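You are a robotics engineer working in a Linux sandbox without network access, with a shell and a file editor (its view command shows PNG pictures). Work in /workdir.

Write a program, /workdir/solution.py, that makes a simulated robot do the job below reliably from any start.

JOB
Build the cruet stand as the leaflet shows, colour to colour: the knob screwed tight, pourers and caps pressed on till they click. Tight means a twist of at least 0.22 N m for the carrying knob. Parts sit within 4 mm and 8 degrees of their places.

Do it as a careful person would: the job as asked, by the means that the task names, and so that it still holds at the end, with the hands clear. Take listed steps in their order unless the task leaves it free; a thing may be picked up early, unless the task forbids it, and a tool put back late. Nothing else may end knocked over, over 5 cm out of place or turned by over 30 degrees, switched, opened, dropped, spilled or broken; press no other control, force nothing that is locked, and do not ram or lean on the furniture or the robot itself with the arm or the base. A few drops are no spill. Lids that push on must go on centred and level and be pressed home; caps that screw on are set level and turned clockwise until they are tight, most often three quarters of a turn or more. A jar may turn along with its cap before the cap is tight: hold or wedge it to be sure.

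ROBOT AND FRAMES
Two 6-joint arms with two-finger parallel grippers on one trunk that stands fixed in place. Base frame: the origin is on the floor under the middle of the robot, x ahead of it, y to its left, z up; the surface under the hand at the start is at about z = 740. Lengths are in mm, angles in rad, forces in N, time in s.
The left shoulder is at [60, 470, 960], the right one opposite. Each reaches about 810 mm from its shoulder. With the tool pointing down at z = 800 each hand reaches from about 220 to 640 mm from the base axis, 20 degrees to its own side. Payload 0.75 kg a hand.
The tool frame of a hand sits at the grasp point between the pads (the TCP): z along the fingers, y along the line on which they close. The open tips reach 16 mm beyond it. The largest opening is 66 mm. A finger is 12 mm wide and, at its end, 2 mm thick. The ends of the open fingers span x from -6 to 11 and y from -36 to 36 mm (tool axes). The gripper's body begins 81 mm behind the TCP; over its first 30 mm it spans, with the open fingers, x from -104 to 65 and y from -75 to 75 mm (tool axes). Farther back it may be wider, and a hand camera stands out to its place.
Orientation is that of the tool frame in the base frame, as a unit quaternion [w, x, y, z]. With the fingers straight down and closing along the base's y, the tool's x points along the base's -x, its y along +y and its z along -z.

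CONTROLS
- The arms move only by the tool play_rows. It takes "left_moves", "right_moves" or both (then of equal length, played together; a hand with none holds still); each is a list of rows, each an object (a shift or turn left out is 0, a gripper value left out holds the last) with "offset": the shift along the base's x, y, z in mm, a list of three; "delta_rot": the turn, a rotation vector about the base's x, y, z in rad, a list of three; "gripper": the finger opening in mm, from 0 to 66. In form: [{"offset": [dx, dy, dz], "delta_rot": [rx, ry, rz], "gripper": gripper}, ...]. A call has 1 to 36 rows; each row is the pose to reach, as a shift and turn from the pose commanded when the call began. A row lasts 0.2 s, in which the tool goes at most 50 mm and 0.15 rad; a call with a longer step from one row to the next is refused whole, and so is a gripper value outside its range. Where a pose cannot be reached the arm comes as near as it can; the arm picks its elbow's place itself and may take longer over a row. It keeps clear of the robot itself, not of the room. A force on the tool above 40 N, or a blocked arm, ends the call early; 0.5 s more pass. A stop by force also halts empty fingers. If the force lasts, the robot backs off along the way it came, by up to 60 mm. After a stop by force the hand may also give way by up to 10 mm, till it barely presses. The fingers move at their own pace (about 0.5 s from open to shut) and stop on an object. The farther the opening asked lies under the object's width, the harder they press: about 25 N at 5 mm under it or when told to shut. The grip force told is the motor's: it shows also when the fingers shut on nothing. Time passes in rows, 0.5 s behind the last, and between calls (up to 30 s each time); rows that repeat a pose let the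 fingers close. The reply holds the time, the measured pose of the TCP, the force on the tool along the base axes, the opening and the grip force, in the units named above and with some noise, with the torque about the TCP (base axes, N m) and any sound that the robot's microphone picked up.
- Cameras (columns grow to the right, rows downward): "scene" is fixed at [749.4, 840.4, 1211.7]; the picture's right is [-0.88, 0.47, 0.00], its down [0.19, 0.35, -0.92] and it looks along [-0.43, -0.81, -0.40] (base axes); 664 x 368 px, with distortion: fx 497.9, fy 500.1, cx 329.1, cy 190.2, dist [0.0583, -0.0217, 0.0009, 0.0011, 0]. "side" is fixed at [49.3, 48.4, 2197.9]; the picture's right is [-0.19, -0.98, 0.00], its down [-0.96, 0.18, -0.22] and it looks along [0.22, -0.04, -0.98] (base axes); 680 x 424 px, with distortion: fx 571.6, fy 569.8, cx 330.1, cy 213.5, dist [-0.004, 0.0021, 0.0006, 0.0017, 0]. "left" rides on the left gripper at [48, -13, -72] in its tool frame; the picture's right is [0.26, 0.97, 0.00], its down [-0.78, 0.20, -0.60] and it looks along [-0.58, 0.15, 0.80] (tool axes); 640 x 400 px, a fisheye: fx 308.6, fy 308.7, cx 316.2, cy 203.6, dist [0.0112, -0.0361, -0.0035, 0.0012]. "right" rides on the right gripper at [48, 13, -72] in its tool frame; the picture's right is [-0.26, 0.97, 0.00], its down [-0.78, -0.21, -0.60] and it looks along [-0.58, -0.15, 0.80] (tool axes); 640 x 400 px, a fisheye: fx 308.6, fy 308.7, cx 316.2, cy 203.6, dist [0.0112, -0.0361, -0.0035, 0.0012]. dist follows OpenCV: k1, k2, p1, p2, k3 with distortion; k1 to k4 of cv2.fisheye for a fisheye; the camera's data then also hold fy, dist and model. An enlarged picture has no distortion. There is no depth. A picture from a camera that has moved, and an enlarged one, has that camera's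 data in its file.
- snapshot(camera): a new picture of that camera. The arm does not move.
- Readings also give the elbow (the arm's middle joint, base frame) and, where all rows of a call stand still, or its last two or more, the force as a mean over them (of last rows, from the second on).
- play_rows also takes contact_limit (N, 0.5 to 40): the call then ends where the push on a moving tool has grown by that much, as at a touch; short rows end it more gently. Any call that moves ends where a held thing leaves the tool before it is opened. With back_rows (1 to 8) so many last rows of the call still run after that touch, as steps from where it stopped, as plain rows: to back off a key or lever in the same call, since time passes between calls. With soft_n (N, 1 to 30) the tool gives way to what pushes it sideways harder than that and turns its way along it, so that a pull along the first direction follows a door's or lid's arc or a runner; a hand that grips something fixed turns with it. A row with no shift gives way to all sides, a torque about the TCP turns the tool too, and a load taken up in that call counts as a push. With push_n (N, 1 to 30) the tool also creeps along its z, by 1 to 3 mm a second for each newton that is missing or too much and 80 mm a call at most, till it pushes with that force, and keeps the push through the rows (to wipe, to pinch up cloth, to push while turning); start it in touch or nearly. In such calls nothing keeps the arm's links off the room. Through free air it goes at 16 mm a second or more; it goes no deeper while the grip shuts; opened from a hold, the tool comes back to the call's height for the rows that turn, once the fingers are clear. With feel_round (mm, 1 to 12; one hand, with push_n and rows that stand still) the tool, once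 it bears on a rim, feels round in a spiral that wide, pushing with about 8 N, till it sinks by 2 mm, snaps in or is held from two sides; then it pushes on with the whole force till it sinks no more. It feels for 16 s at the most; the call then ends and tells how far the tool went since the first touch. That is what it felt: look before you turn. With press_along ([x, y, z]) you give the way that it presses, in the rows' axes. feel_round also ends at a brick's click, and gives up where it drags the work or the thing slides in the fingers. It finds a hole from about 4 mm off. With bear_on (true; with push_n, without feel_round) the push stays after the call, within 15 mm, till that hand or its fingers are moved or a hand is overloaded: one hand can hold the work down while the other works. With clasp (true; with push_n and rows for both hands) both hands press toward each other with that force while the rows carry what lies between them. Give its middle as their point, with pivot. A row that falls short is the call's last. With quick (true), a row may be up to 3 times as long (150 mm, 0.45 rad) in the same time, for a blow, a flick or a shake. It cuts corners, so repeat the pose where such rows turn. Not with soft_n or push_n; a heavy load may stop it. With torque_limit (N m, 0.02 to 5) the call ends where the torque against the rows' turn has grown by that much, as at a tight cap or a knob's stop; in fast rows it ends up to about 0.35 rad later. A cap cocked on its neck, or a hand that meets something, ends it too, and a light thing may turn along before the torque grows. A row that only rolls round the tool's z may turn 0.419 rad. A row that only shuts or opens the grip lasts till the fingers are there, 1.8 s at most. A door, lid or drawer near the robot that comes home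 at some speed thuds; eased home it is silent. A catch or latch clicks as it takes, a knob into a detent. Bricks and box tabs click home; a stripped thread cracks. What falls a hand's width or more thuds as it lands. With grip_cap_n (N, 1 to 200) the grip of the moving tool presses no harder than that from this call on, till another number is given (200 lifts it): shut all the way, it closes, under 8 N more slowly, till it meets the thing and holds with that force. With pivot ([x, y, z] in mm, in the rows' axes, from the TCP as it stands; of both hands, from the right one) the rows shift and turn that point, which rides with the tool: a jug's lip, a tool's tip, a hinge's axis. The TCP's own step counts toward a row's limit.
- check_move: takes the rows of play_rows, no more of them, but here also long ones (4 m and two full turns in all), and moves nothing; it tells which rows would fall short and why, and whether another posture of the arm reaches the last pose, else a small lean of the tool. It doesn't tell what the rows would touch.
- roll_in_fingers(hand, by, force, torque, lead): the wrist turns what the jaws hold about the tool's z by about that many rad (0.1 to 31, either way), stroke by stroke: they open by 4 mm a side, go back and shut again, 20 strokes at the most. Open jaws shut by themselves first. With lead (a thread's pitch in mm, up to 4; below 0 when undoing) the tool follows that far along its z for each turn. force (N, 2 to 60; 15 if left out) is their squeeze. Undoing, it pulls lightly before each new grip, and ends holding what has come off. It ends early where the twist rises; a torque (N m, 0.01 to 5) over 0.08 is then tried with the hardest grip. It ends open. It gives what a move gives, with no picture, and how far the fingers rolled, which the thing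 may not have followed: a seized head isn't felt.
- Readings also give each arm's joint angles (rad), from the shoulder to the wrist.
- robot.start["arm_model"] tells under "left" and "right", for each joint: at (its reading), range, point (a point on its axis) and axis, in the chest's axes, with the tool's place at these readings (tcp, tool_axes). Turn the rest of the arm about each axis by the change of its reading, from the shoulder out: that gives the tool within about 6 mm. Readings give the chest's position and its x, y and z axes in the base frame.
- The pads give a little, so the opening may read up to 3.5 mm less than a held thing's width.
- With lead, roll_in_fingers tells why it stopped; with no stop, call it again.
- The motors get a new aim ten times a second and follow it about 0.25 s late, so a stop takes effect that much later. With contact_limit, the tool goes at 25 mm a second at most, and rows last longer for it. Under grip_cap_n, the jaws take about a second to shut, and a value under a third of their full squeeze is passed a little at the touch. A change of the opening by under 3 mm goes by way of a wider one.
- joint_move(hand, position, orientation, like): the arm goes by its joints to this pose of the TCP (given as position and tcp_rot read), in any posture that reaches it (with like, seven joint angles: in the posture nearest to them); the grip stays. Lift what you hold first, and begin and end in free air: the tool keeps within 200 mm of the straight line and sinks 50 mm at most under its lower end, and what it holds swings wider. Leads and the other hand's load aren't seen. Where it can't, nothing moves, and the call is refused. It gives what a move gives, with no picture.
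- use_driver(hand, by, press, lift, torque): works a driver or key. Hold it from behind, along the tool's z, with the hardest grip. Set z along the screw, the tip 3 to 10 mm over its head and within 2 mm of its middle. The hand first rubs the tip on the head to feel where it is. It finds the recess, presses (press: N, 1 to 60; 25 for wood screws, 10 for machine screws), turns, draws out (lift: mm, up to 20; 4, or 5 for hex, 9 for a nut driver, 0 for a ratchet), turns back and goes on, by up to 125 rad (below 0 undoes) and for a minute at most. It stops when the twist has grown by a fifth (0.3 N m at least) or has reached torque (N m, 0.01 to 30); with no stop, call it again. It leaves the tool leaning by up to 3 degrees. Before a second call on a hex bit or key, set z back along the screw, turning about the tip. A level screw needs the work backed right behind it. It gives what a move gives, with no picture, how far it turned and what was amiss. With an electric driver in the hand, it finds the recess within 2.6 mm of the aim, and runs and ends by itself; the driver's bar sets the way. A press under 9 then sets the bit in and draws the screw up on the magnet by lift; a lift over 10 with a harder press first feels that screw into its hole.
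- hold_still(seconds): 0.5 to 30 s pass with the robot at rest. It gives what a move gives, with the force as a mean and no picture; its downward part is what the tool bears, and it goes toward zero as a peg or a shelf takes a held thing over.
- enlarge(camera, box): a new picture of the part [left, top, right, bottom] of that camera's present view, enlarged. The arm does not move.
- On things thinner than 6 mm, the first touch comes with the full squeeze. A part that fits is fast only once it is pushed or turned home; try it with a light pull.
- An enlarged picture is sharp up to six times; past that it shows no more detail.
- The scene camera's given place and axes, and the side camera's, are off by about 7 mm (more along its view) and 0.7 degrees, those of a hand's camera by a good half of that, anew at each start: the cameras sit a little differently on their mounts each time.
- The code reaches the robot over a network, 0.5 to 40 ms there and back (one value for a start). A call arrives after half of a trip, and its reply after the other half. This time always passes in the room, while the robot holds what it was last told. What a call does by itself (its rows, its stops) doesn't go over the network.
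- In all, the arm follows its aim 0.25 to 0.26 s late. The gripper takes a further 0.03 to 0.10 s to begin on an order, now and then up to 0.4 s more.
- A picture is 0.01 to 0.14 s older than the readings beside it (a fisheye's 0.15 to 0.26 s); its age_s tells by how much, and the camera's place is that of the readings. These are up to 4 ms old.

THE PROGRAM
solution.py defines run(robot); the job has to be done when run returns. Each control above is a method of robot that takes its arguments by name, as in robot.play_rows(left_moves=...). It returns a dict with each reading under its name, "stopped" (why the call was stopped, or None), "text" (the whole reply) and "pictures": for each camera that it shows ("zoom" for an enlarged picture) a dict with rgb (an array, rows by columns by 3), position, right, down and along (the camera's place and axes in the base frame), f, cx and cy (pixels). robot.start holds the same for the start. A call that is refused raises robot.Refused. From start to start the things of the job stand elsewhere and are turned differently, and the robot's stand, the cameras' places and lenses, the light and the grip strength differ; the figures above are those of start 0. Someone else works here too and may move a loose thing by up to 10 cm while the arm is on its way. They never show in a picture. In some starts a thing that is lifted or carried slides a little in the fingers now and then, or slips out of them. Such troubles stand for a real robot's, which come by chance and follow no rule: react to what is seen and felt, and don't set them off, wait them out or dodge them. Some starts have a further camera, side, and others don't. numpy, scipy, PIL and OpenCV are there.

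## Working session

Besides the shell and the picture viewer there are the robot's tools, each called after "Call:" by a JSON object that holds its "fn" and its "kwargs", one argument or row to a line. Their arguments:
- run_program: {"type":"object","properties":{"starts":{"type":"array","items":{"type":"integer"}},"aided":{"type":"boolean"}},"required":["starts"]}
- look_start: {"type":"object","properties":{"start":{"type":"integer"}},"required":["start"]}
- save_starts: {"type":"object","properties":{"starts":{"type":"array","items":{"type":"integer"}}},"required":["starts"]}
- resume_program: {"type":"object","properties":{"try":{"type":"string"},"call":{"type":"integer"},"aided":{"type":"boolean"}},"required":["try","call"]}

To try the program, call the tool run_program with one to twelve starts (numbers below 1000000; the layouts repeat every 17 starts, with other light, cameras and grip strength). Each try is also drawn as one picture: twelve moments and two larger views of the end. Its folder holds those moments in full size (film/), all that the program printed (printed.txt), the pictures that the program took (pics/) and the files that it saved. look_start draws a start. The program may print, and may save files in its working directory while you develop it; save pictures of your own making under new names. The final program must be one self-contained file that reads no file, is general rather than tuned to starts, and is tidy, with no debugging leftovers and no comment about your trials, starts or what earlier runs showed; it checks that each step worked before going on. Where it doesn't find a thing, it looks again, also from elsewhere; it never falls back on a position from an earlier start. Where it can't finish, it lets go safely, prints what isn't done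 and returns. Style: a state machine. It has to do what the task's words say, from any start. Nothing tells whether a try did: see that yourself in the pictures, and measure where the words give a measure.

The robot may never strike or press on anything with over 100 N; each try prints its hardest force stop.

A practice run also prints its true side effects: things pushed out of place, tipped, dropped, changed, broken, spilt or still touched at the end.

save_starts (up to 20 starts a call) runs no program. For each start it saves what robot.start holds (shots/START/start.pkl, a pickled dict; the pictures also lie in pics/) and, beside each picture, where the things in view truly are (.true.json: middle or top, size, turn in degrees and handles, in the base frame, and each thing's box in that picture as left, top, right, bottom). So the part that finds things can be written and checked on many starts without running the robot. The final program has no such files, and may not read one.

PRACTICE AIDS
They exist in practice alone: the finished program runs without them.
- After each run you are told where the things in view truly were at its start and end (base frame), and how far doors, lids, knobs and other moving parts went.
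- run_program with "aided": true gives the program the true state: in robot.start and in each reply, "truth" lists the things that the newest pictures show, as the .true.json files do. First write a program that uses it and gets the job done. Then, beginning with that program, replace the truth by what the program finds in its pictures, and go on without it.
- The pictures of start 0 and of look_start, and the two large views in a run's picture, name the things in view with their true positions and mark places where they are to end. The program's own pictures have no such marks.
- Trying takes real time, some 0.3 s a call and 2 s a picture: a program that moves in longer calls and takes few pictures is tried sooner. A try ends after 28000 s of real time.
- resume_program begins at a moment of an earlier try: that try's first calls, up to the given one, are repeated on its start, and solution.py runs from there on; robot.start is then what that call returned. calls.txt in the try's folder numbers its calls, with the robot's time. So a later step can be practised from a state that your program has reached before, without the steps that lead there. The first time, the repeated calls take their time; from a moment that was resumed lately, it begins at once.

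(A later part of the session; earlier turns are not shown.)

View /workdir/dev/a.png

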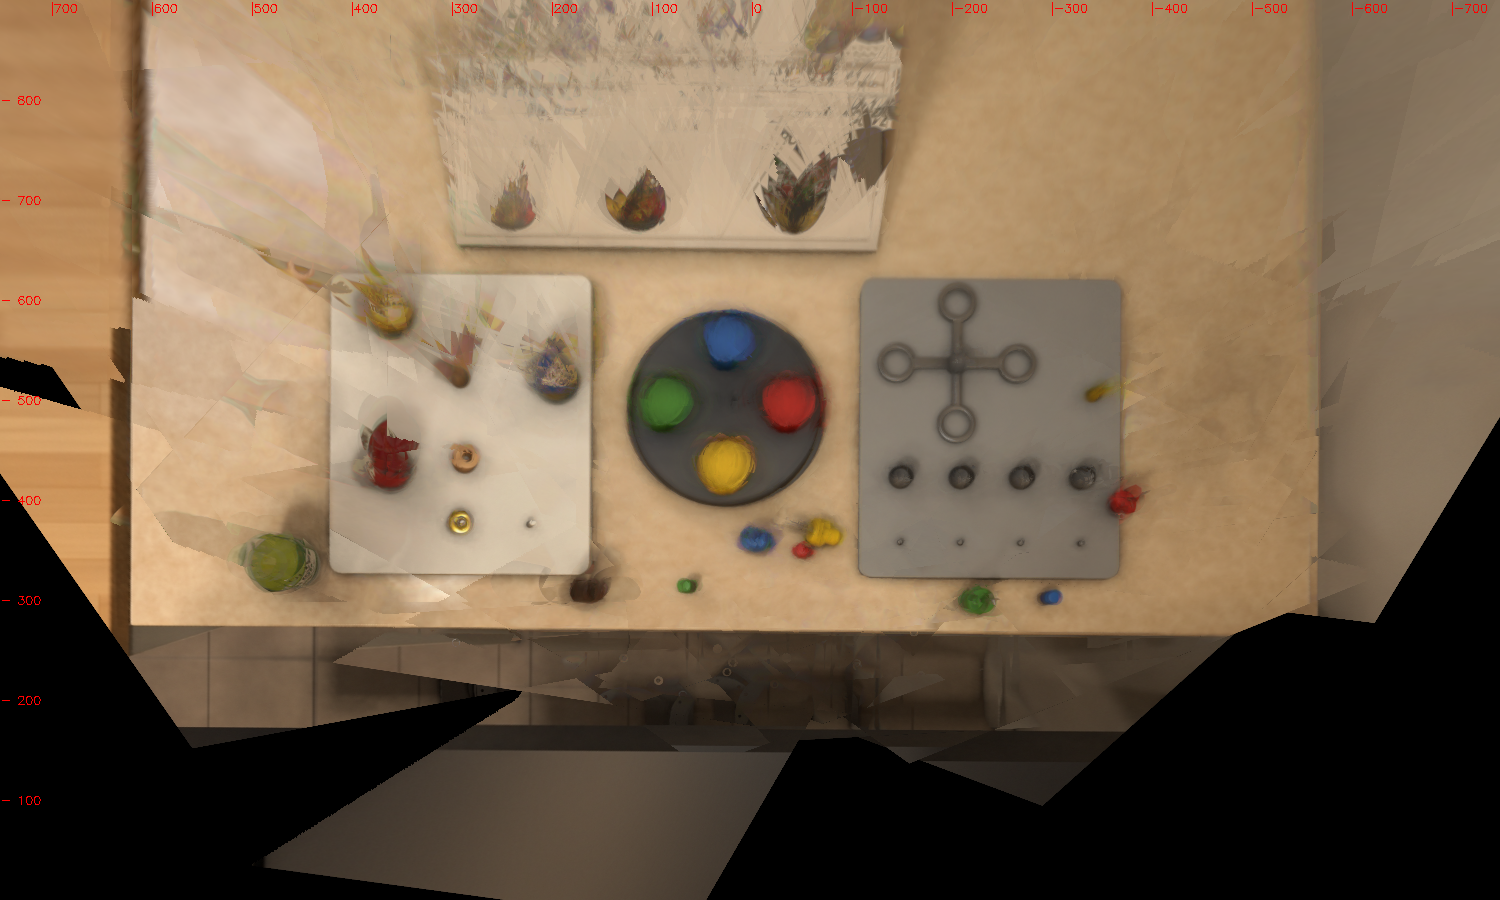

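```bash
cd /workdir; ls -la . src dev runs; wc -l src/*
```

```text
.:
total 40
drwxr-xr-x  8 agent agent 4096 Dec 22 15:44 .
drwxr-xr-x 22 root  root  4096 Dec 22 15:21 ..
drwxr-xr-x  3 agent agent 4096 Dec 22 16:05 dev
drwxr-xr-x  2 agent agent 4096 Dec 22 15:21 pics
drwxr-xr-x  8 agent agent 4096 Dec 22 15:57 runs
drwxr-xr-x 19 agent agent 4096 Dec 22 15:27 shots
-rw-r--r--  1 agent agent 2725 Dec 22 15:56 solution.py
drwxr-xr-x  2 agent agent 4096 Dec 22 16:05 src
drwxr-xr-x  3 agent agent 4096 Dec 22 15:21 start0

dev:
total 361256
drwxr-xr-x 3 agent agent      4096 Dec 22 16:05 .
drwxr-xr-x 8 agent agent      4096 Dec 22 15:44 ..
drwxr-xr-x 2 agent agent      4096 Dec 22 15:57 __pycache__
-rw-r--r-- 1 agent agent   1172268 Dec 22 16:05 a.png
-rw-r--r-- 1 agent agent   1519906 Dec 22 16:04 b.png
-rw-r--r-- 1 agent agent      2725 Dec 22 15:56 exp_geo.py
-rw-r--r-- 1 agent agent      2477 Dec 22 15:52 fit2.py
-rw-r--r-- 1 agent agent      3904 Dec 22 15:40 fitm.py
-rw-r--r-- 1 agent agent      1156 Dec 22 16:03 geo1.py
-rw-r--r-- 1 agent agent      2034 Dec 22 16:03 geo2.py
-rw-r--r-- 1 agent agent 123674656 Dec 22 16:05 geo6.pkl
-rw-r--r-- 1 agent agent      1796 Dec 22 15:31 kin.py
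-rw-r--r-- 1 agent agent       453 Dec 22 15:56 lib.py
-rw-r--r-- 1 agent agent   3112314 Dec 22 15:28 m_scene0.png
-rw-r--r-- 1 agent agent   2787271 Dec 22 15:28 m_scene1.png
-rw-r--r-- 1 agent agent   3563569 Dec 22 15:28 m_side0.png
-rw-r--r-- 1 agent agent   3269119 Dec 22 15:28 m_side1.png
-rw-r--r-- 1 agent agent       821 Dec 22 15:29 mont.py
-rw-r--r-- 1 agent agent      5798 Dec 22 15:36 sfm.py
-rw-r--r-- 1 agent agent  77085230 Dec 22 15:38 sfm_004_start1000.pkl
-rw-r--r-- 1 agent agent  77040038 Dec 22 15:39 sfm_004_start2001.pkl
-rw-r--r-- 1 agent agent  76602494 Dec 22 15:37 sfm_004_start5.pkl
-rw-r--r-- 1 agent agent      1840 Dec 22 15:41 stiff.py
-rw-r--r-- 1 agent agent      1013 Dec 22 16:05 t1.py
-rw-r--r-- 1 agent agent      1543 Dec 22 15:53 tcal.py
-rw-r--r-- 1 agent agent       275 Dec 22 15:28 truth.py

runs:
total 32
drwxr-xr-x 8 agent agent 4096 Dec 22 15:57 .
drwxr-xr-x 8 agent agent 4096 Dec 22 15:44 ..
drwxr-xr-x 4 agent agent 4096 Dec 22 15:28 002_start5
drwxr-xr-x 4 agent agent 4096 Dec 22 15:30 003_start5
drwxr-xr-x 4 agent agent 4096 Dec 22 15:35 004_start1000
drwxr-xr-x 4 agent agent 4096 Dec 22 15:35 004_start2001
drwxr-xr-x 4 agent agent 4096 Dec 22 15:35 004_start5
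drwxr-xr-x 4 agent agent 4096 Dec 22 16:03 005_start6

src:
total 44
drwxr-xr-x 2 agent agent  4096 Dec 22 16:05 .
drwxr-xr-x 8 agent agent  4096 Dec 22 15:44 ..
-rw-r--r-- 1 agent agent  2319 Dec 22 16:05 a_head.py
-rw-r--r-- 1 agent agent  5373 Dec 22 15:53 b_arm.py
-rw-r--r-- 1 agent agent 10538 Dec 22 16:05 b_shapes.py
-rw-r--r-- 1 agent agent  7955 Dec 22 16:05 c_view.py
-rw-r--r-- 1 agent agent  2614 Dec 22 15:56 d_rig.py
   96 src/a_head.py
  114 src/b_arm.py
  225 src/b_shapes.py
  155 src/c_view.py
   63 src/d_rig.py
  653 total
```

```bash
cd /workdir; cat src/a_head.py src/b_arm.py src/b_shapes.py
```

```text
"""Builds the cruet stand with two arms, by the pictures of the two hand cameras."""

import itertools
from dataclasses import dataclass, field
from functools import cached_property, lru_cache

import cv2
import numpy as np
from scipy import ndimage, sparse
from scipy.spatial import ConvexHull, cKDTree
from scipy.spatial.transform import Rotation

# --------------------------------------------------------------------------- geometry

TABLE_Z = 740.0
UP = np.array([0.0, 0.0, 1.0])


def unit(v):
    return v / np.maximum(np.linalg.norm(v, axis=-1, keepdims=True), 1e-12)


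def norm(v):
    return np.linalg.norm(v, axis=-1)


def rot_x(a):
    c, s = np.cos(a), np.sin(a)
    return np.array([[1, 0, 0], [0, c, -s], [0, s, c]])


def rot_y(a):
    c, s = np.cos(a), np.sin(a)
    return np.array([[c, 0, s], [0, 1, 0], [-s, 0, c]])


def rot_z(a):
    c, s = np.cos(a), np.sin(a)
    return np.array([[c, -s, 0], [s, c, 0], [0, 0, 1]])


def rot_of(vector):
    return cv2.Rodrigues(np.array(vector, float))[0]


def vector_of(rot):
    return Rotation.from_matrix(rot).as_rotvec()


def rot_between(a, b):
    """The smallest turn that takes the direction a to the direction b."""
    axis = np.cross(a, b)
    if norm(axis) < 1e-9:
        return np.eye(3) if np.dot(a, b) > 0 else rot_x(np.pi)
    return rot_of(unit(axis) * np.arctan2(norm(axis), np.dot(a, b)))


def angle_between(a, b):
    return np.arctan2(norm(np.cross(a, b)), np.dot(a, b))


def frame(position=(0, 0, 0), rot=None):
    pose = np.eye(4)
    pose[:3, 3] = position
    if rot is not None:
        pose[:3, :3] = rot
    return pose


def inverse(pose):
    return frame(-pose[:3, 3] @ pose[:3, :3], pose[:3, :3].T)


def apply(pose, points):
    return np.asarray(points) @ pose[:3, :3].T + pose[:3, 3]


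def shifted(pose, offset):
    return frame(pose[:3, 3] + offset, pose[:3, :3])


def turned(pose, rot, about):
    """The pose after a turn (base axes) about a point."""
    return frame(about + rot @ (pose[:3, 3] - about), rot @ pose[:3, :3])


def skew(v):
    """Cross-product matrices of a stack of vectors."""
    return np.cross(np.eye(3), v[..., None, :])


def ring(radius, z, count):
    a = (np.arange(count) + 0.5) * 2 * np.pi / count
    return np.c_[radius * np.cos(a), radius * np.sin(a), np.full(count, float(z))]


# --------------------------------------------------------------------------- the arms

UPPER_ARM, FOREARM, HAND_LENGTH = 305.86, 300.03, 199.76
UPPER_ARM_RISE = 1.375
WRIST_TO_TOOL = np.array([[0.0, 0, 1], [0, 1, 0], [-1, 0, 0]])
JOINT_LOW = np.array([-3.0, -1.75, 0.45, -3.0, 0.25, -3.0])
JOINT_HIGH = np.array([3.0, 1.19, 3.0, 3.0, 2.15, 3.0])
JOINT_PLAY = np.array([4.2, 12.0, 10.0, 3.4, 2.5, 7.5]) * 1e-3  # rad of aim lost to friction
JOINT_SAG = np.array([[0, 0, 0], [18.5, 7.5, 2], [0, 10, 5], [0, 0, 11], [0, 0, 5], [0, 0, 0]]) * 1e-3
OPEN = 66.0


def tool_rot(heading, lean, flipped=False):
    """Tool axes with level jaws; the fingers lean from straight down toward the heading."""
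    upright = np.diag([1.0, -1.0, -1.0] if flipped else [-1.0, 1.0, -1.0])
    return rot_z(heading) @ rot_y(-lean) @ upright


def camera_pose(picture):
    axes = np.array([picture["right"], picture["down"], picture["along"]], float).T
    return frame(picture["position"], Rotation.from_matrix(axes).as_matrix())


class Linkage:
    """Kinematics of one arm, in terms of its joint readings."""

    def __init__(self, shoulder):
        self.shoulder = np.array(shoulder, float)
        self.footing = np.eye(3)  # how the arm's foot is tilted
        self.offsets = np.zeros(6)  # true joint angles minus their readings

    def chain(self, q):
        """Elbow, wrist, the six joint axes and the tool's pose."""
        q = q + self.offsets
        waist = self.footing @ rot_z(q[0])
        elbow = self.shoulder + waist @ rot_y(q[1] - UPPER_ARM_RISE)[:, 0] * UPPER_ARM
        forearm = waist @ rot_y(q[1] + q[2] - np.pi / 2) @ rot_x(q[3])
        wrist = elbow + forearm[:, 0] * FOREARM
        hand = forearm @ rot_y(q[4]) @ rot_x(q[5])
        axes = np.array([waist[:, 2], waist[:, 1], waist[:, 1],
                         forearm[:, 0], forearm[:, 1], hand[:, 0]])
        return elbow, wrist, axes, frame(wrist + hand[:, 0] * HAND_LENGTH, hand @ WRIST_TO_TOOL)

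    def fk(self, q):
        return self.chain(q)[3]

    def jacobian(self, q, point=None):
        """Shift and turn of a point that rides with the tool, for each joint."""
        elbow, wrist, axes, tool = self.chain(q)
        pivots = np.array([self.shoulder, self.shoulder, elbow, wrist, wrist, wrist])
        point = tool[:3, 3] if point is None else point
        return np.c_[np.cross(axes, point - pivots), axes].T

    def ik(self, tool):
        """Joint readings for a tool pose, or None where it is out of comfortable reach."""
        wrist = (tool[:3, 3] - tool[:3, 2] * HAND_LENGTH - self.shoulder) @ self.footing
        span = np.sqrt(wrist @ wrist)
        if not 150 < span < UPPER_ARM + FOREARM:
            return None
        heading, rise = np.arctan2(wrist[1], wrist[0]), np.arcsin(wrist[2] / span)
        upper = np.arccos((UPPER_ARM**2 + span**2 - FOREARM**2) / (2 * UPPER_ARM * span))
        lower = np.arccos((FOREARM**2 + span**2 - UPPER_ARM**2) / (2 * FOREARM * span))
        shoulder = UPPER_ARM_RISE - rise - upper
        m = (self.footing @ rot_z(heading) @ rot_y(lower - rise)).T @ tool[:3, :3] @ WRIST_TO_TOOL.T
        q = np.array([heading, shoulder, np.pi / 2 - shoulder - rise + lower,
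                      np.arctan2(m[1, 0], -m[2, 0]), np.arccos(min(1.0, max(-1.0, m[0, 0]))),
                      np.arctan2(m[0, 1], m[0, 2])]) - self.offsets
        return q if (q > JOINT_LOW).all() and (q < JOINT_HIGH).all() else None

    def sag(self, q):
        """How far the arm's weight pulls each joint from its aim."""
        elbow, wrist, axes, tool = self.chain(q)
        links = unit(np.array([elbow - self.shoulder, wrist - elbow, tool[:3, 2]]))
        return (axes @ np.cross(links, -UP).T * JOINT_SAG).sum(1)


class Arm(Linkage):
    """An arm as it truly is, with its camera and its last known state."""

    def __init__(self, name, start):
        self.name = name
        self.side = 1 if name == "left" else -1
        super().__init__([60.0, 470.0 * self.side, 960.0])
        self.told = Linkage(self.shoulder)  # the arm as its controller takes it to be
        self.signs = np.array([-self.side, 1, 1, -self.side, 1, -self.side])
        self.read(start)
        self.aim = self.q - self.sag(self.q)
        self.lens = start["pictures"][name]
        self.told_mount = inverse(self.told.fk(self.q)) @ camera_pose(self.lens)
        self.mount_error = np.eye(4)
        self.held = None

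    def read(self, reply):
        """Blend the coarse joint readings with the finer reading of the tool's pose."""
        coarse = np.delete(reply[self.name + "_joint angles"], 2) * self.signs
        tool = self.told.fk(coarse)
        rot = Rotation.from_quat(np.roll(reply[self.name + "_tcp_rot"], -1)).as_matrix()
        miss = np.r_[reply[self.name + "_position"] - tool[:3, 3], vector_of(rot @ tool[:3, :3].T)]
        weight = np.array([5.0] * 3 + [1500.0] * 3)
        jac = self.told.jacobian(coarse) * weight[:, None]
        self.q = coarse + np.linalg.solve(jac.T @ jac + np.eye(6) * 1800.0**2,
                                          jac.T @ (miss * weight))
        self.opening = reply[self.name + "_opening"]
        self.grip_force = reply[self.name + "_gripper_force"]

    @property
    def tool(self):
        return self.fk(self.q)

    @property
    def mount(self):
        return self.told_mount @ self.mount_error


# --------------------------------------------------------------------------- solids

FAR = 45.0  # distances beyond this do not matter
CREASE = 0.35  # weight of an inner edge, beside 1 for an outline


class Lathe:
    """A turned solid. Its profile of (radius, height) runs out along the foot, up and back in."""

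    GRID = 0.5

    def __init__(self, profile, colour, at=(0, 0), weight=1.0):
        self.colour, self.weight = colour, weight
        self.at = np.r_[at, 0.0]
        self.starts = np.array(profile, float)
        self.steps = np.roll(self.starts, -1, 0) - self.starts
        self.normals = unit(self.steps[:, ::-1] * [1, -1])
        (_, foot), (radius, top) = self.starts.min(0), self.starts.max(0)
        self.low, self.high = self.at + [-radius, -radius, foot], self.at + [radius, radius, top]
        self.real = self.starts[:, 0] + self.steps[:, 0] / 2 > 0

    @cached_property
    def depth_table(self):
        corners = (self.starts + [FAR, FAR - self.low[2]]) / self.GRID
        inside = np.zeros((corners.max(0)[::-1] + FAR / self.GRID).astype(int), np.uint8)
        cv2.fillPoly(inside, [np.round(corners).astype(np.int32)], 1)
        table = ndimage.distance_transform_edt(1 - inside) - ndimage.distance_transform_edt(inside)
        return table[:, int(FAR / self.GRID):] * self.GRID

    def distance(self, points):
        table = self.depth_table
        column = np.hypot(points[:, 0] - self.at[0], points[:, 1] - self.at[1]) / self.GRID + 0.5
        row = (points[:, 2] - self.low[2] + FAR) / self.GRID + 0.5
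        return table[np.clip(row.astype(int), 0, len(table) - 1),
                     np.minimum(column.astype(int), table.shape[1] - 1)]

    def hides(self, points, eye):
        """Which of the points have this solid between them and the eye."""
        p, d = (points - self.at)[:, None], unit(eye - points)[:, None]
        across, along = self.normals.T
        level = (self.normals * self.starts).sum(1) - along * p[..., 2]
        a = across**2 * (d[..., :2] ** 2).sum(-1) - (along * d[..., 2]) ** 2 + 1e-12
        b = across**2 * (d[..., :2] * p[..., :2]).sum(-1) + level * along * d[..., 2]
        c = across**2 * (p[..., :2] ** 2).sum(-1) - level**2
        root = np.sqrt(np.maximum(b * b - a * c, 0))
        t = np.stack([-b - root, -b + root]) / a
        hit = p + t[..., None] * d
        hit = np.stack([np.hypot(hit[..., 0], hit[..., 1]), hit[..., 2]], -1) - self.starts
        share = (hit * self.steps).sum(-1) / (self.steps**2).sum(-1)
        on_face = (abs((hit * self.normals).sum(-1)) < 1e-3) & (share >= 0) & (share <= 1)
        return (on_face & self.real & (t > 0.8) & (t < norm(eye - points)[:, None])).any((0, 2))

    def edges(self, eye, spacing):
        """Points of the rims and limbs that face the eye: place, tangent, outward way, weight."""
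        eye = eye - self.at
        counts = np.where(self.starts[:, 0] > 0, 8 + 2 * np.pi * self.starts[:, 0] // spacing, 0)
        k = np.repeat(np.arange(len(counts)), counts.astype(int))
        turn = np.concatenate([np.arange(n) * 2 * np.pi / max(n, 1) for n in counts])
        sight = np.c_[eye[0] * np.cos(turn) + eye[1] * np.sin(turn), np.full(len(k), eye[2])]
        before, after = [((sight - self.starts[k]) * self.normals[i]).sum(1) > 0 for i in (k - 1, k)]
        convex = (self.normals[k - 1] * self.steps[k]).sum(1) < 0
        rows = [np.c_[turn, self.starts[k], self.normals[k - 1] + self.normals[k],
                      np.where(before & after, CREASE, (before | after) & convex)]]
        reach = ((self.normals * self.starts).sum(1) - self.normals[:, 1] * eye[2]) / (
            self.normals[:, 0] * norm(eye[:2]) + 1e-12)
        for i in np.flatnonzero(self.real & (abs(reach) < 1)):
            n = int(norm(self.steps[i]) / spacing + 0.5)
            spots = self.starts[i] + self.steps[i] * (np.arange(n)[:, None] + 0.5) / max(n, 1)
            for limb in np.arctan2(eye[1], eye[0]) + np.arccos(reach[i]) * np.array([-1, 1]):
                rows.append(np.c_[np.full(n, limb), spots, np.tile([*self.normals[i], 1], (n, 1))])
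        rows = np.vstack(rows)
        turn, radius, height, out, up, weight = rows[rows[:, 5] > 0].T
        spoke = np.c_[np.cos(turn), np.sin(turn), np.zeros(len(turn))]
        return (self.at + spoke * radius[:, None] + UP * height[:, None], np.cross(UP, spoke),
                spoke * out[:, None] + UP * up[:, None], weight)

    def skin(self, spacing):
        spots = [start + step * t for start, step in zip(self.starts, self.steps)
                 for t in np.arange(0, 1, spacing / norm(step))]
        return self.at + np.vstack([ring(r, z, 1 + int(2 * np.pi * r / spacing)) for r, z in spots])


class Block:
    """A convex solid, given by its corners."""

    def __init__(self, corners, colour=None, weight=1.0):
        self.colour, self.weight = colour, weight
        self.corners = np.array(corners, float)
        self.low, self.high = self.corners.min(0), self.corners.max(0)
        self.hull = ConvexHull(self.corners)
        self.planes = np.unique(self.hull.equations.round(6), axis=0)

    @classmethod
    def box(cls, xs, ys, zs, colour=None, weight=1.0):
        return cls(list(itertools.product(xs, ys, zs)), colour, weight)

    def distance(self, points):
        return (points @ self.planes[:, :3].T + self.planes[:, 3]).max(1)

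    def hides(self, points, eye):
        here = points @ self.planes[:, :3].T + self.planes[:, 3]
        rise = (eye - points) @ self.planes[:, :3].T + 1e-9
        enter = np.where(rise < 0, -here / rise, 0).max(1).clip(0)
        leave = np.where(rise > 0, -here / rise, 1).min(1).clip(None, 1)
        return (leave - enter) * norm(eye - points) > 0.5

    def edges(self, eye, spacing):
        faces, rows = self.hull.equations, [np.zeros((0, 10))]
        facing = faces @ np.r_[eye, 1] > 0
        for i, neighbours in enumerate(self.hull.neighbors):
            for corner, j in enumerate(neighbours):
                if i < j and (facing[i] or facing[j]) and faces[i, :3] @ faces[j, :3] < 0.5:
                    a, b = self.corners[np.delete(self.hull.simplices[i], corner)]
                    n = 1 + int(norm(b - a) / spacing)
                    rest = np.r_[unit(b - a), faces[i, :3] + faces[j, :3],
                                 CREASE if facing[i] and facing[j] else 1]
                    rows.append(np.c_[a + (b - a) * (np.arange(n)[:, None] + 0.5) / n,
                                      np.tile(rest, (n, 1))])
        rows = np.vstack(rows)
        return rows[:, :3], rows[:, 3:6], rows[:, 6:9], rows[:, 9]

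    def skin(self, spacing):
        points = [self.corners]
        for face in self.corners[self.hull.simplices]:
            n = 1 + int(2 * norm(face - np.roll(face, 1, 0)).max() / spacing)
            i, j = np.triu_indices(n + 1)
            points.append(np.c_[i, j - i, n - j] @ face / n)
        points = np.vstack(points)
        keep = np.unique(np.floor(points / spacing), axis=0, return_index=True)[1]
        return np.vstack([self.corners, points[keep]])


@dataclass(eq=False)
class Body:
    """Solids that move as one."""

    pieces: list
    pose: np.ndarray = None

    @cached_property
    def bounds(self):
        return (np.min([p.low for p in self.pieces], 0), np.max([p.high for p in self.pieces], 0))

    @cached_property
    def radius(self):
        return norm(self.bounds[1] - self.bounds[0]) / 2

    @cached_property
    def skin(self):
        return np.vstack([piece.skin(5.0) for piece in self.pieces])

    @property
    def height(self):
        return self.bounds[1][2]

    @property
    def foot(self):
        return self.pose[:3, 3]

    @property
    def axis(self):
        return self.pose[:3, 2]

    @property
    def middle(self):
        return apply(self.pose, (self.bounds[0] + self.bounds[1]) / 2)

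    def gap(self, points, limit=FAR):
        """The distance of the nearest of these points, or the limit if that is less."""
        local = (points - self.foot) @ self.pose[:3, :3]
        local = local[((local > self.bounds[0] - limit) & (local < self.bounds[1] + limit)).all(1)]
        if not len(local):
            return limit
        return min(limit, *(piece.distance(local).min() for piece in self.pieces))

    def hides(self, points, eye):
        hidden = np.zeros(len(points), bool)
        if not (norm(np.cross(self.middle - eye, unit(points - eye))) < self.radius).any():
            return hidden
        points, eye = apply(inverse(self.pose), points), apply(inverse(self.pose), eye)
        sight = unit(points - eye)
        for piece in self.pieces:
            toward = (piece.low + piece.high) / 2 - eye
            near = toward @ toward - (sight @ toward) ** 2 < norm(piece.high - piece.low) ** 2 / 4
            if piece.colour != "glass" and near.any():
                hidden[near] |= piece.hides(points[near], eye)
        return hidden


# Sections of a finger: z, least and most x, and its two faces measured from the pad.
FINGER = [(15.5, -2.5, 9, 0, 2), (0, -7, 12, 1, 9), (-30, -19.5, 19.5, 3, 23),
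          (-52, -27, 28.5, 4.5, 27.5), (-75, -23, 23, 5, 31)]
PAD = np.array([3.0, 0.0, 6.0])  # middle of the pads, in the tool frame


@lru_cache(maxsize=None)
def finger_blocks(opening):
    return [Block([(x, side * (opening / 2 + y), z) for z, *row in FINGER
                   for x in row[:2] for y in row[2:]]) for side in (-1, 1)]


@lru_cache(maxsize=None)
def palm_blocks(side):
    """The rail, the motor, the bracket, the wrist and, last, the camera."""
    bracket = [(-104, -96), (-116, -119), (-75, -139), (-38, -136), (-38, -120)]
    return [Block.box((-30, 26), (-77, 77), (-100, -73)),
            Block.box((-42, 20), (-28, 28), (-137, -85)),
            Block([(x, y, z) for x, z in bracket for y in (-28, 28)]),
            Block(np.vstack([ring(42, -137, 8), ring(42, -228, 8)])),
            Block.box((26, 65), (-25 * side, -2 * side), (-93, -69))]


@lru_cache(maxsize=None)
def hand_skin(side, opening):
    tips = [block.skin(3.0) for block in finger_blocks(0)]
    fingers = np.vstack([np.vstack([tip[tip[:, 2] > -12], block.skin(6.0)]) + [0, s * opening / 2, 0]
                         for s, tip, block in zip((-1, 1), tips, finger_blocks(0))])
    return np.vstack([fingers] + [block.skin(11.0) for block in palm_blocks(side)])


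def hand_body(arm, tool, opening):
    """The hand as something that blocks a view."""
    return Body(finger_blocks(round(opening)) + palm_blocks(arm.side)[:-1], tool)
```

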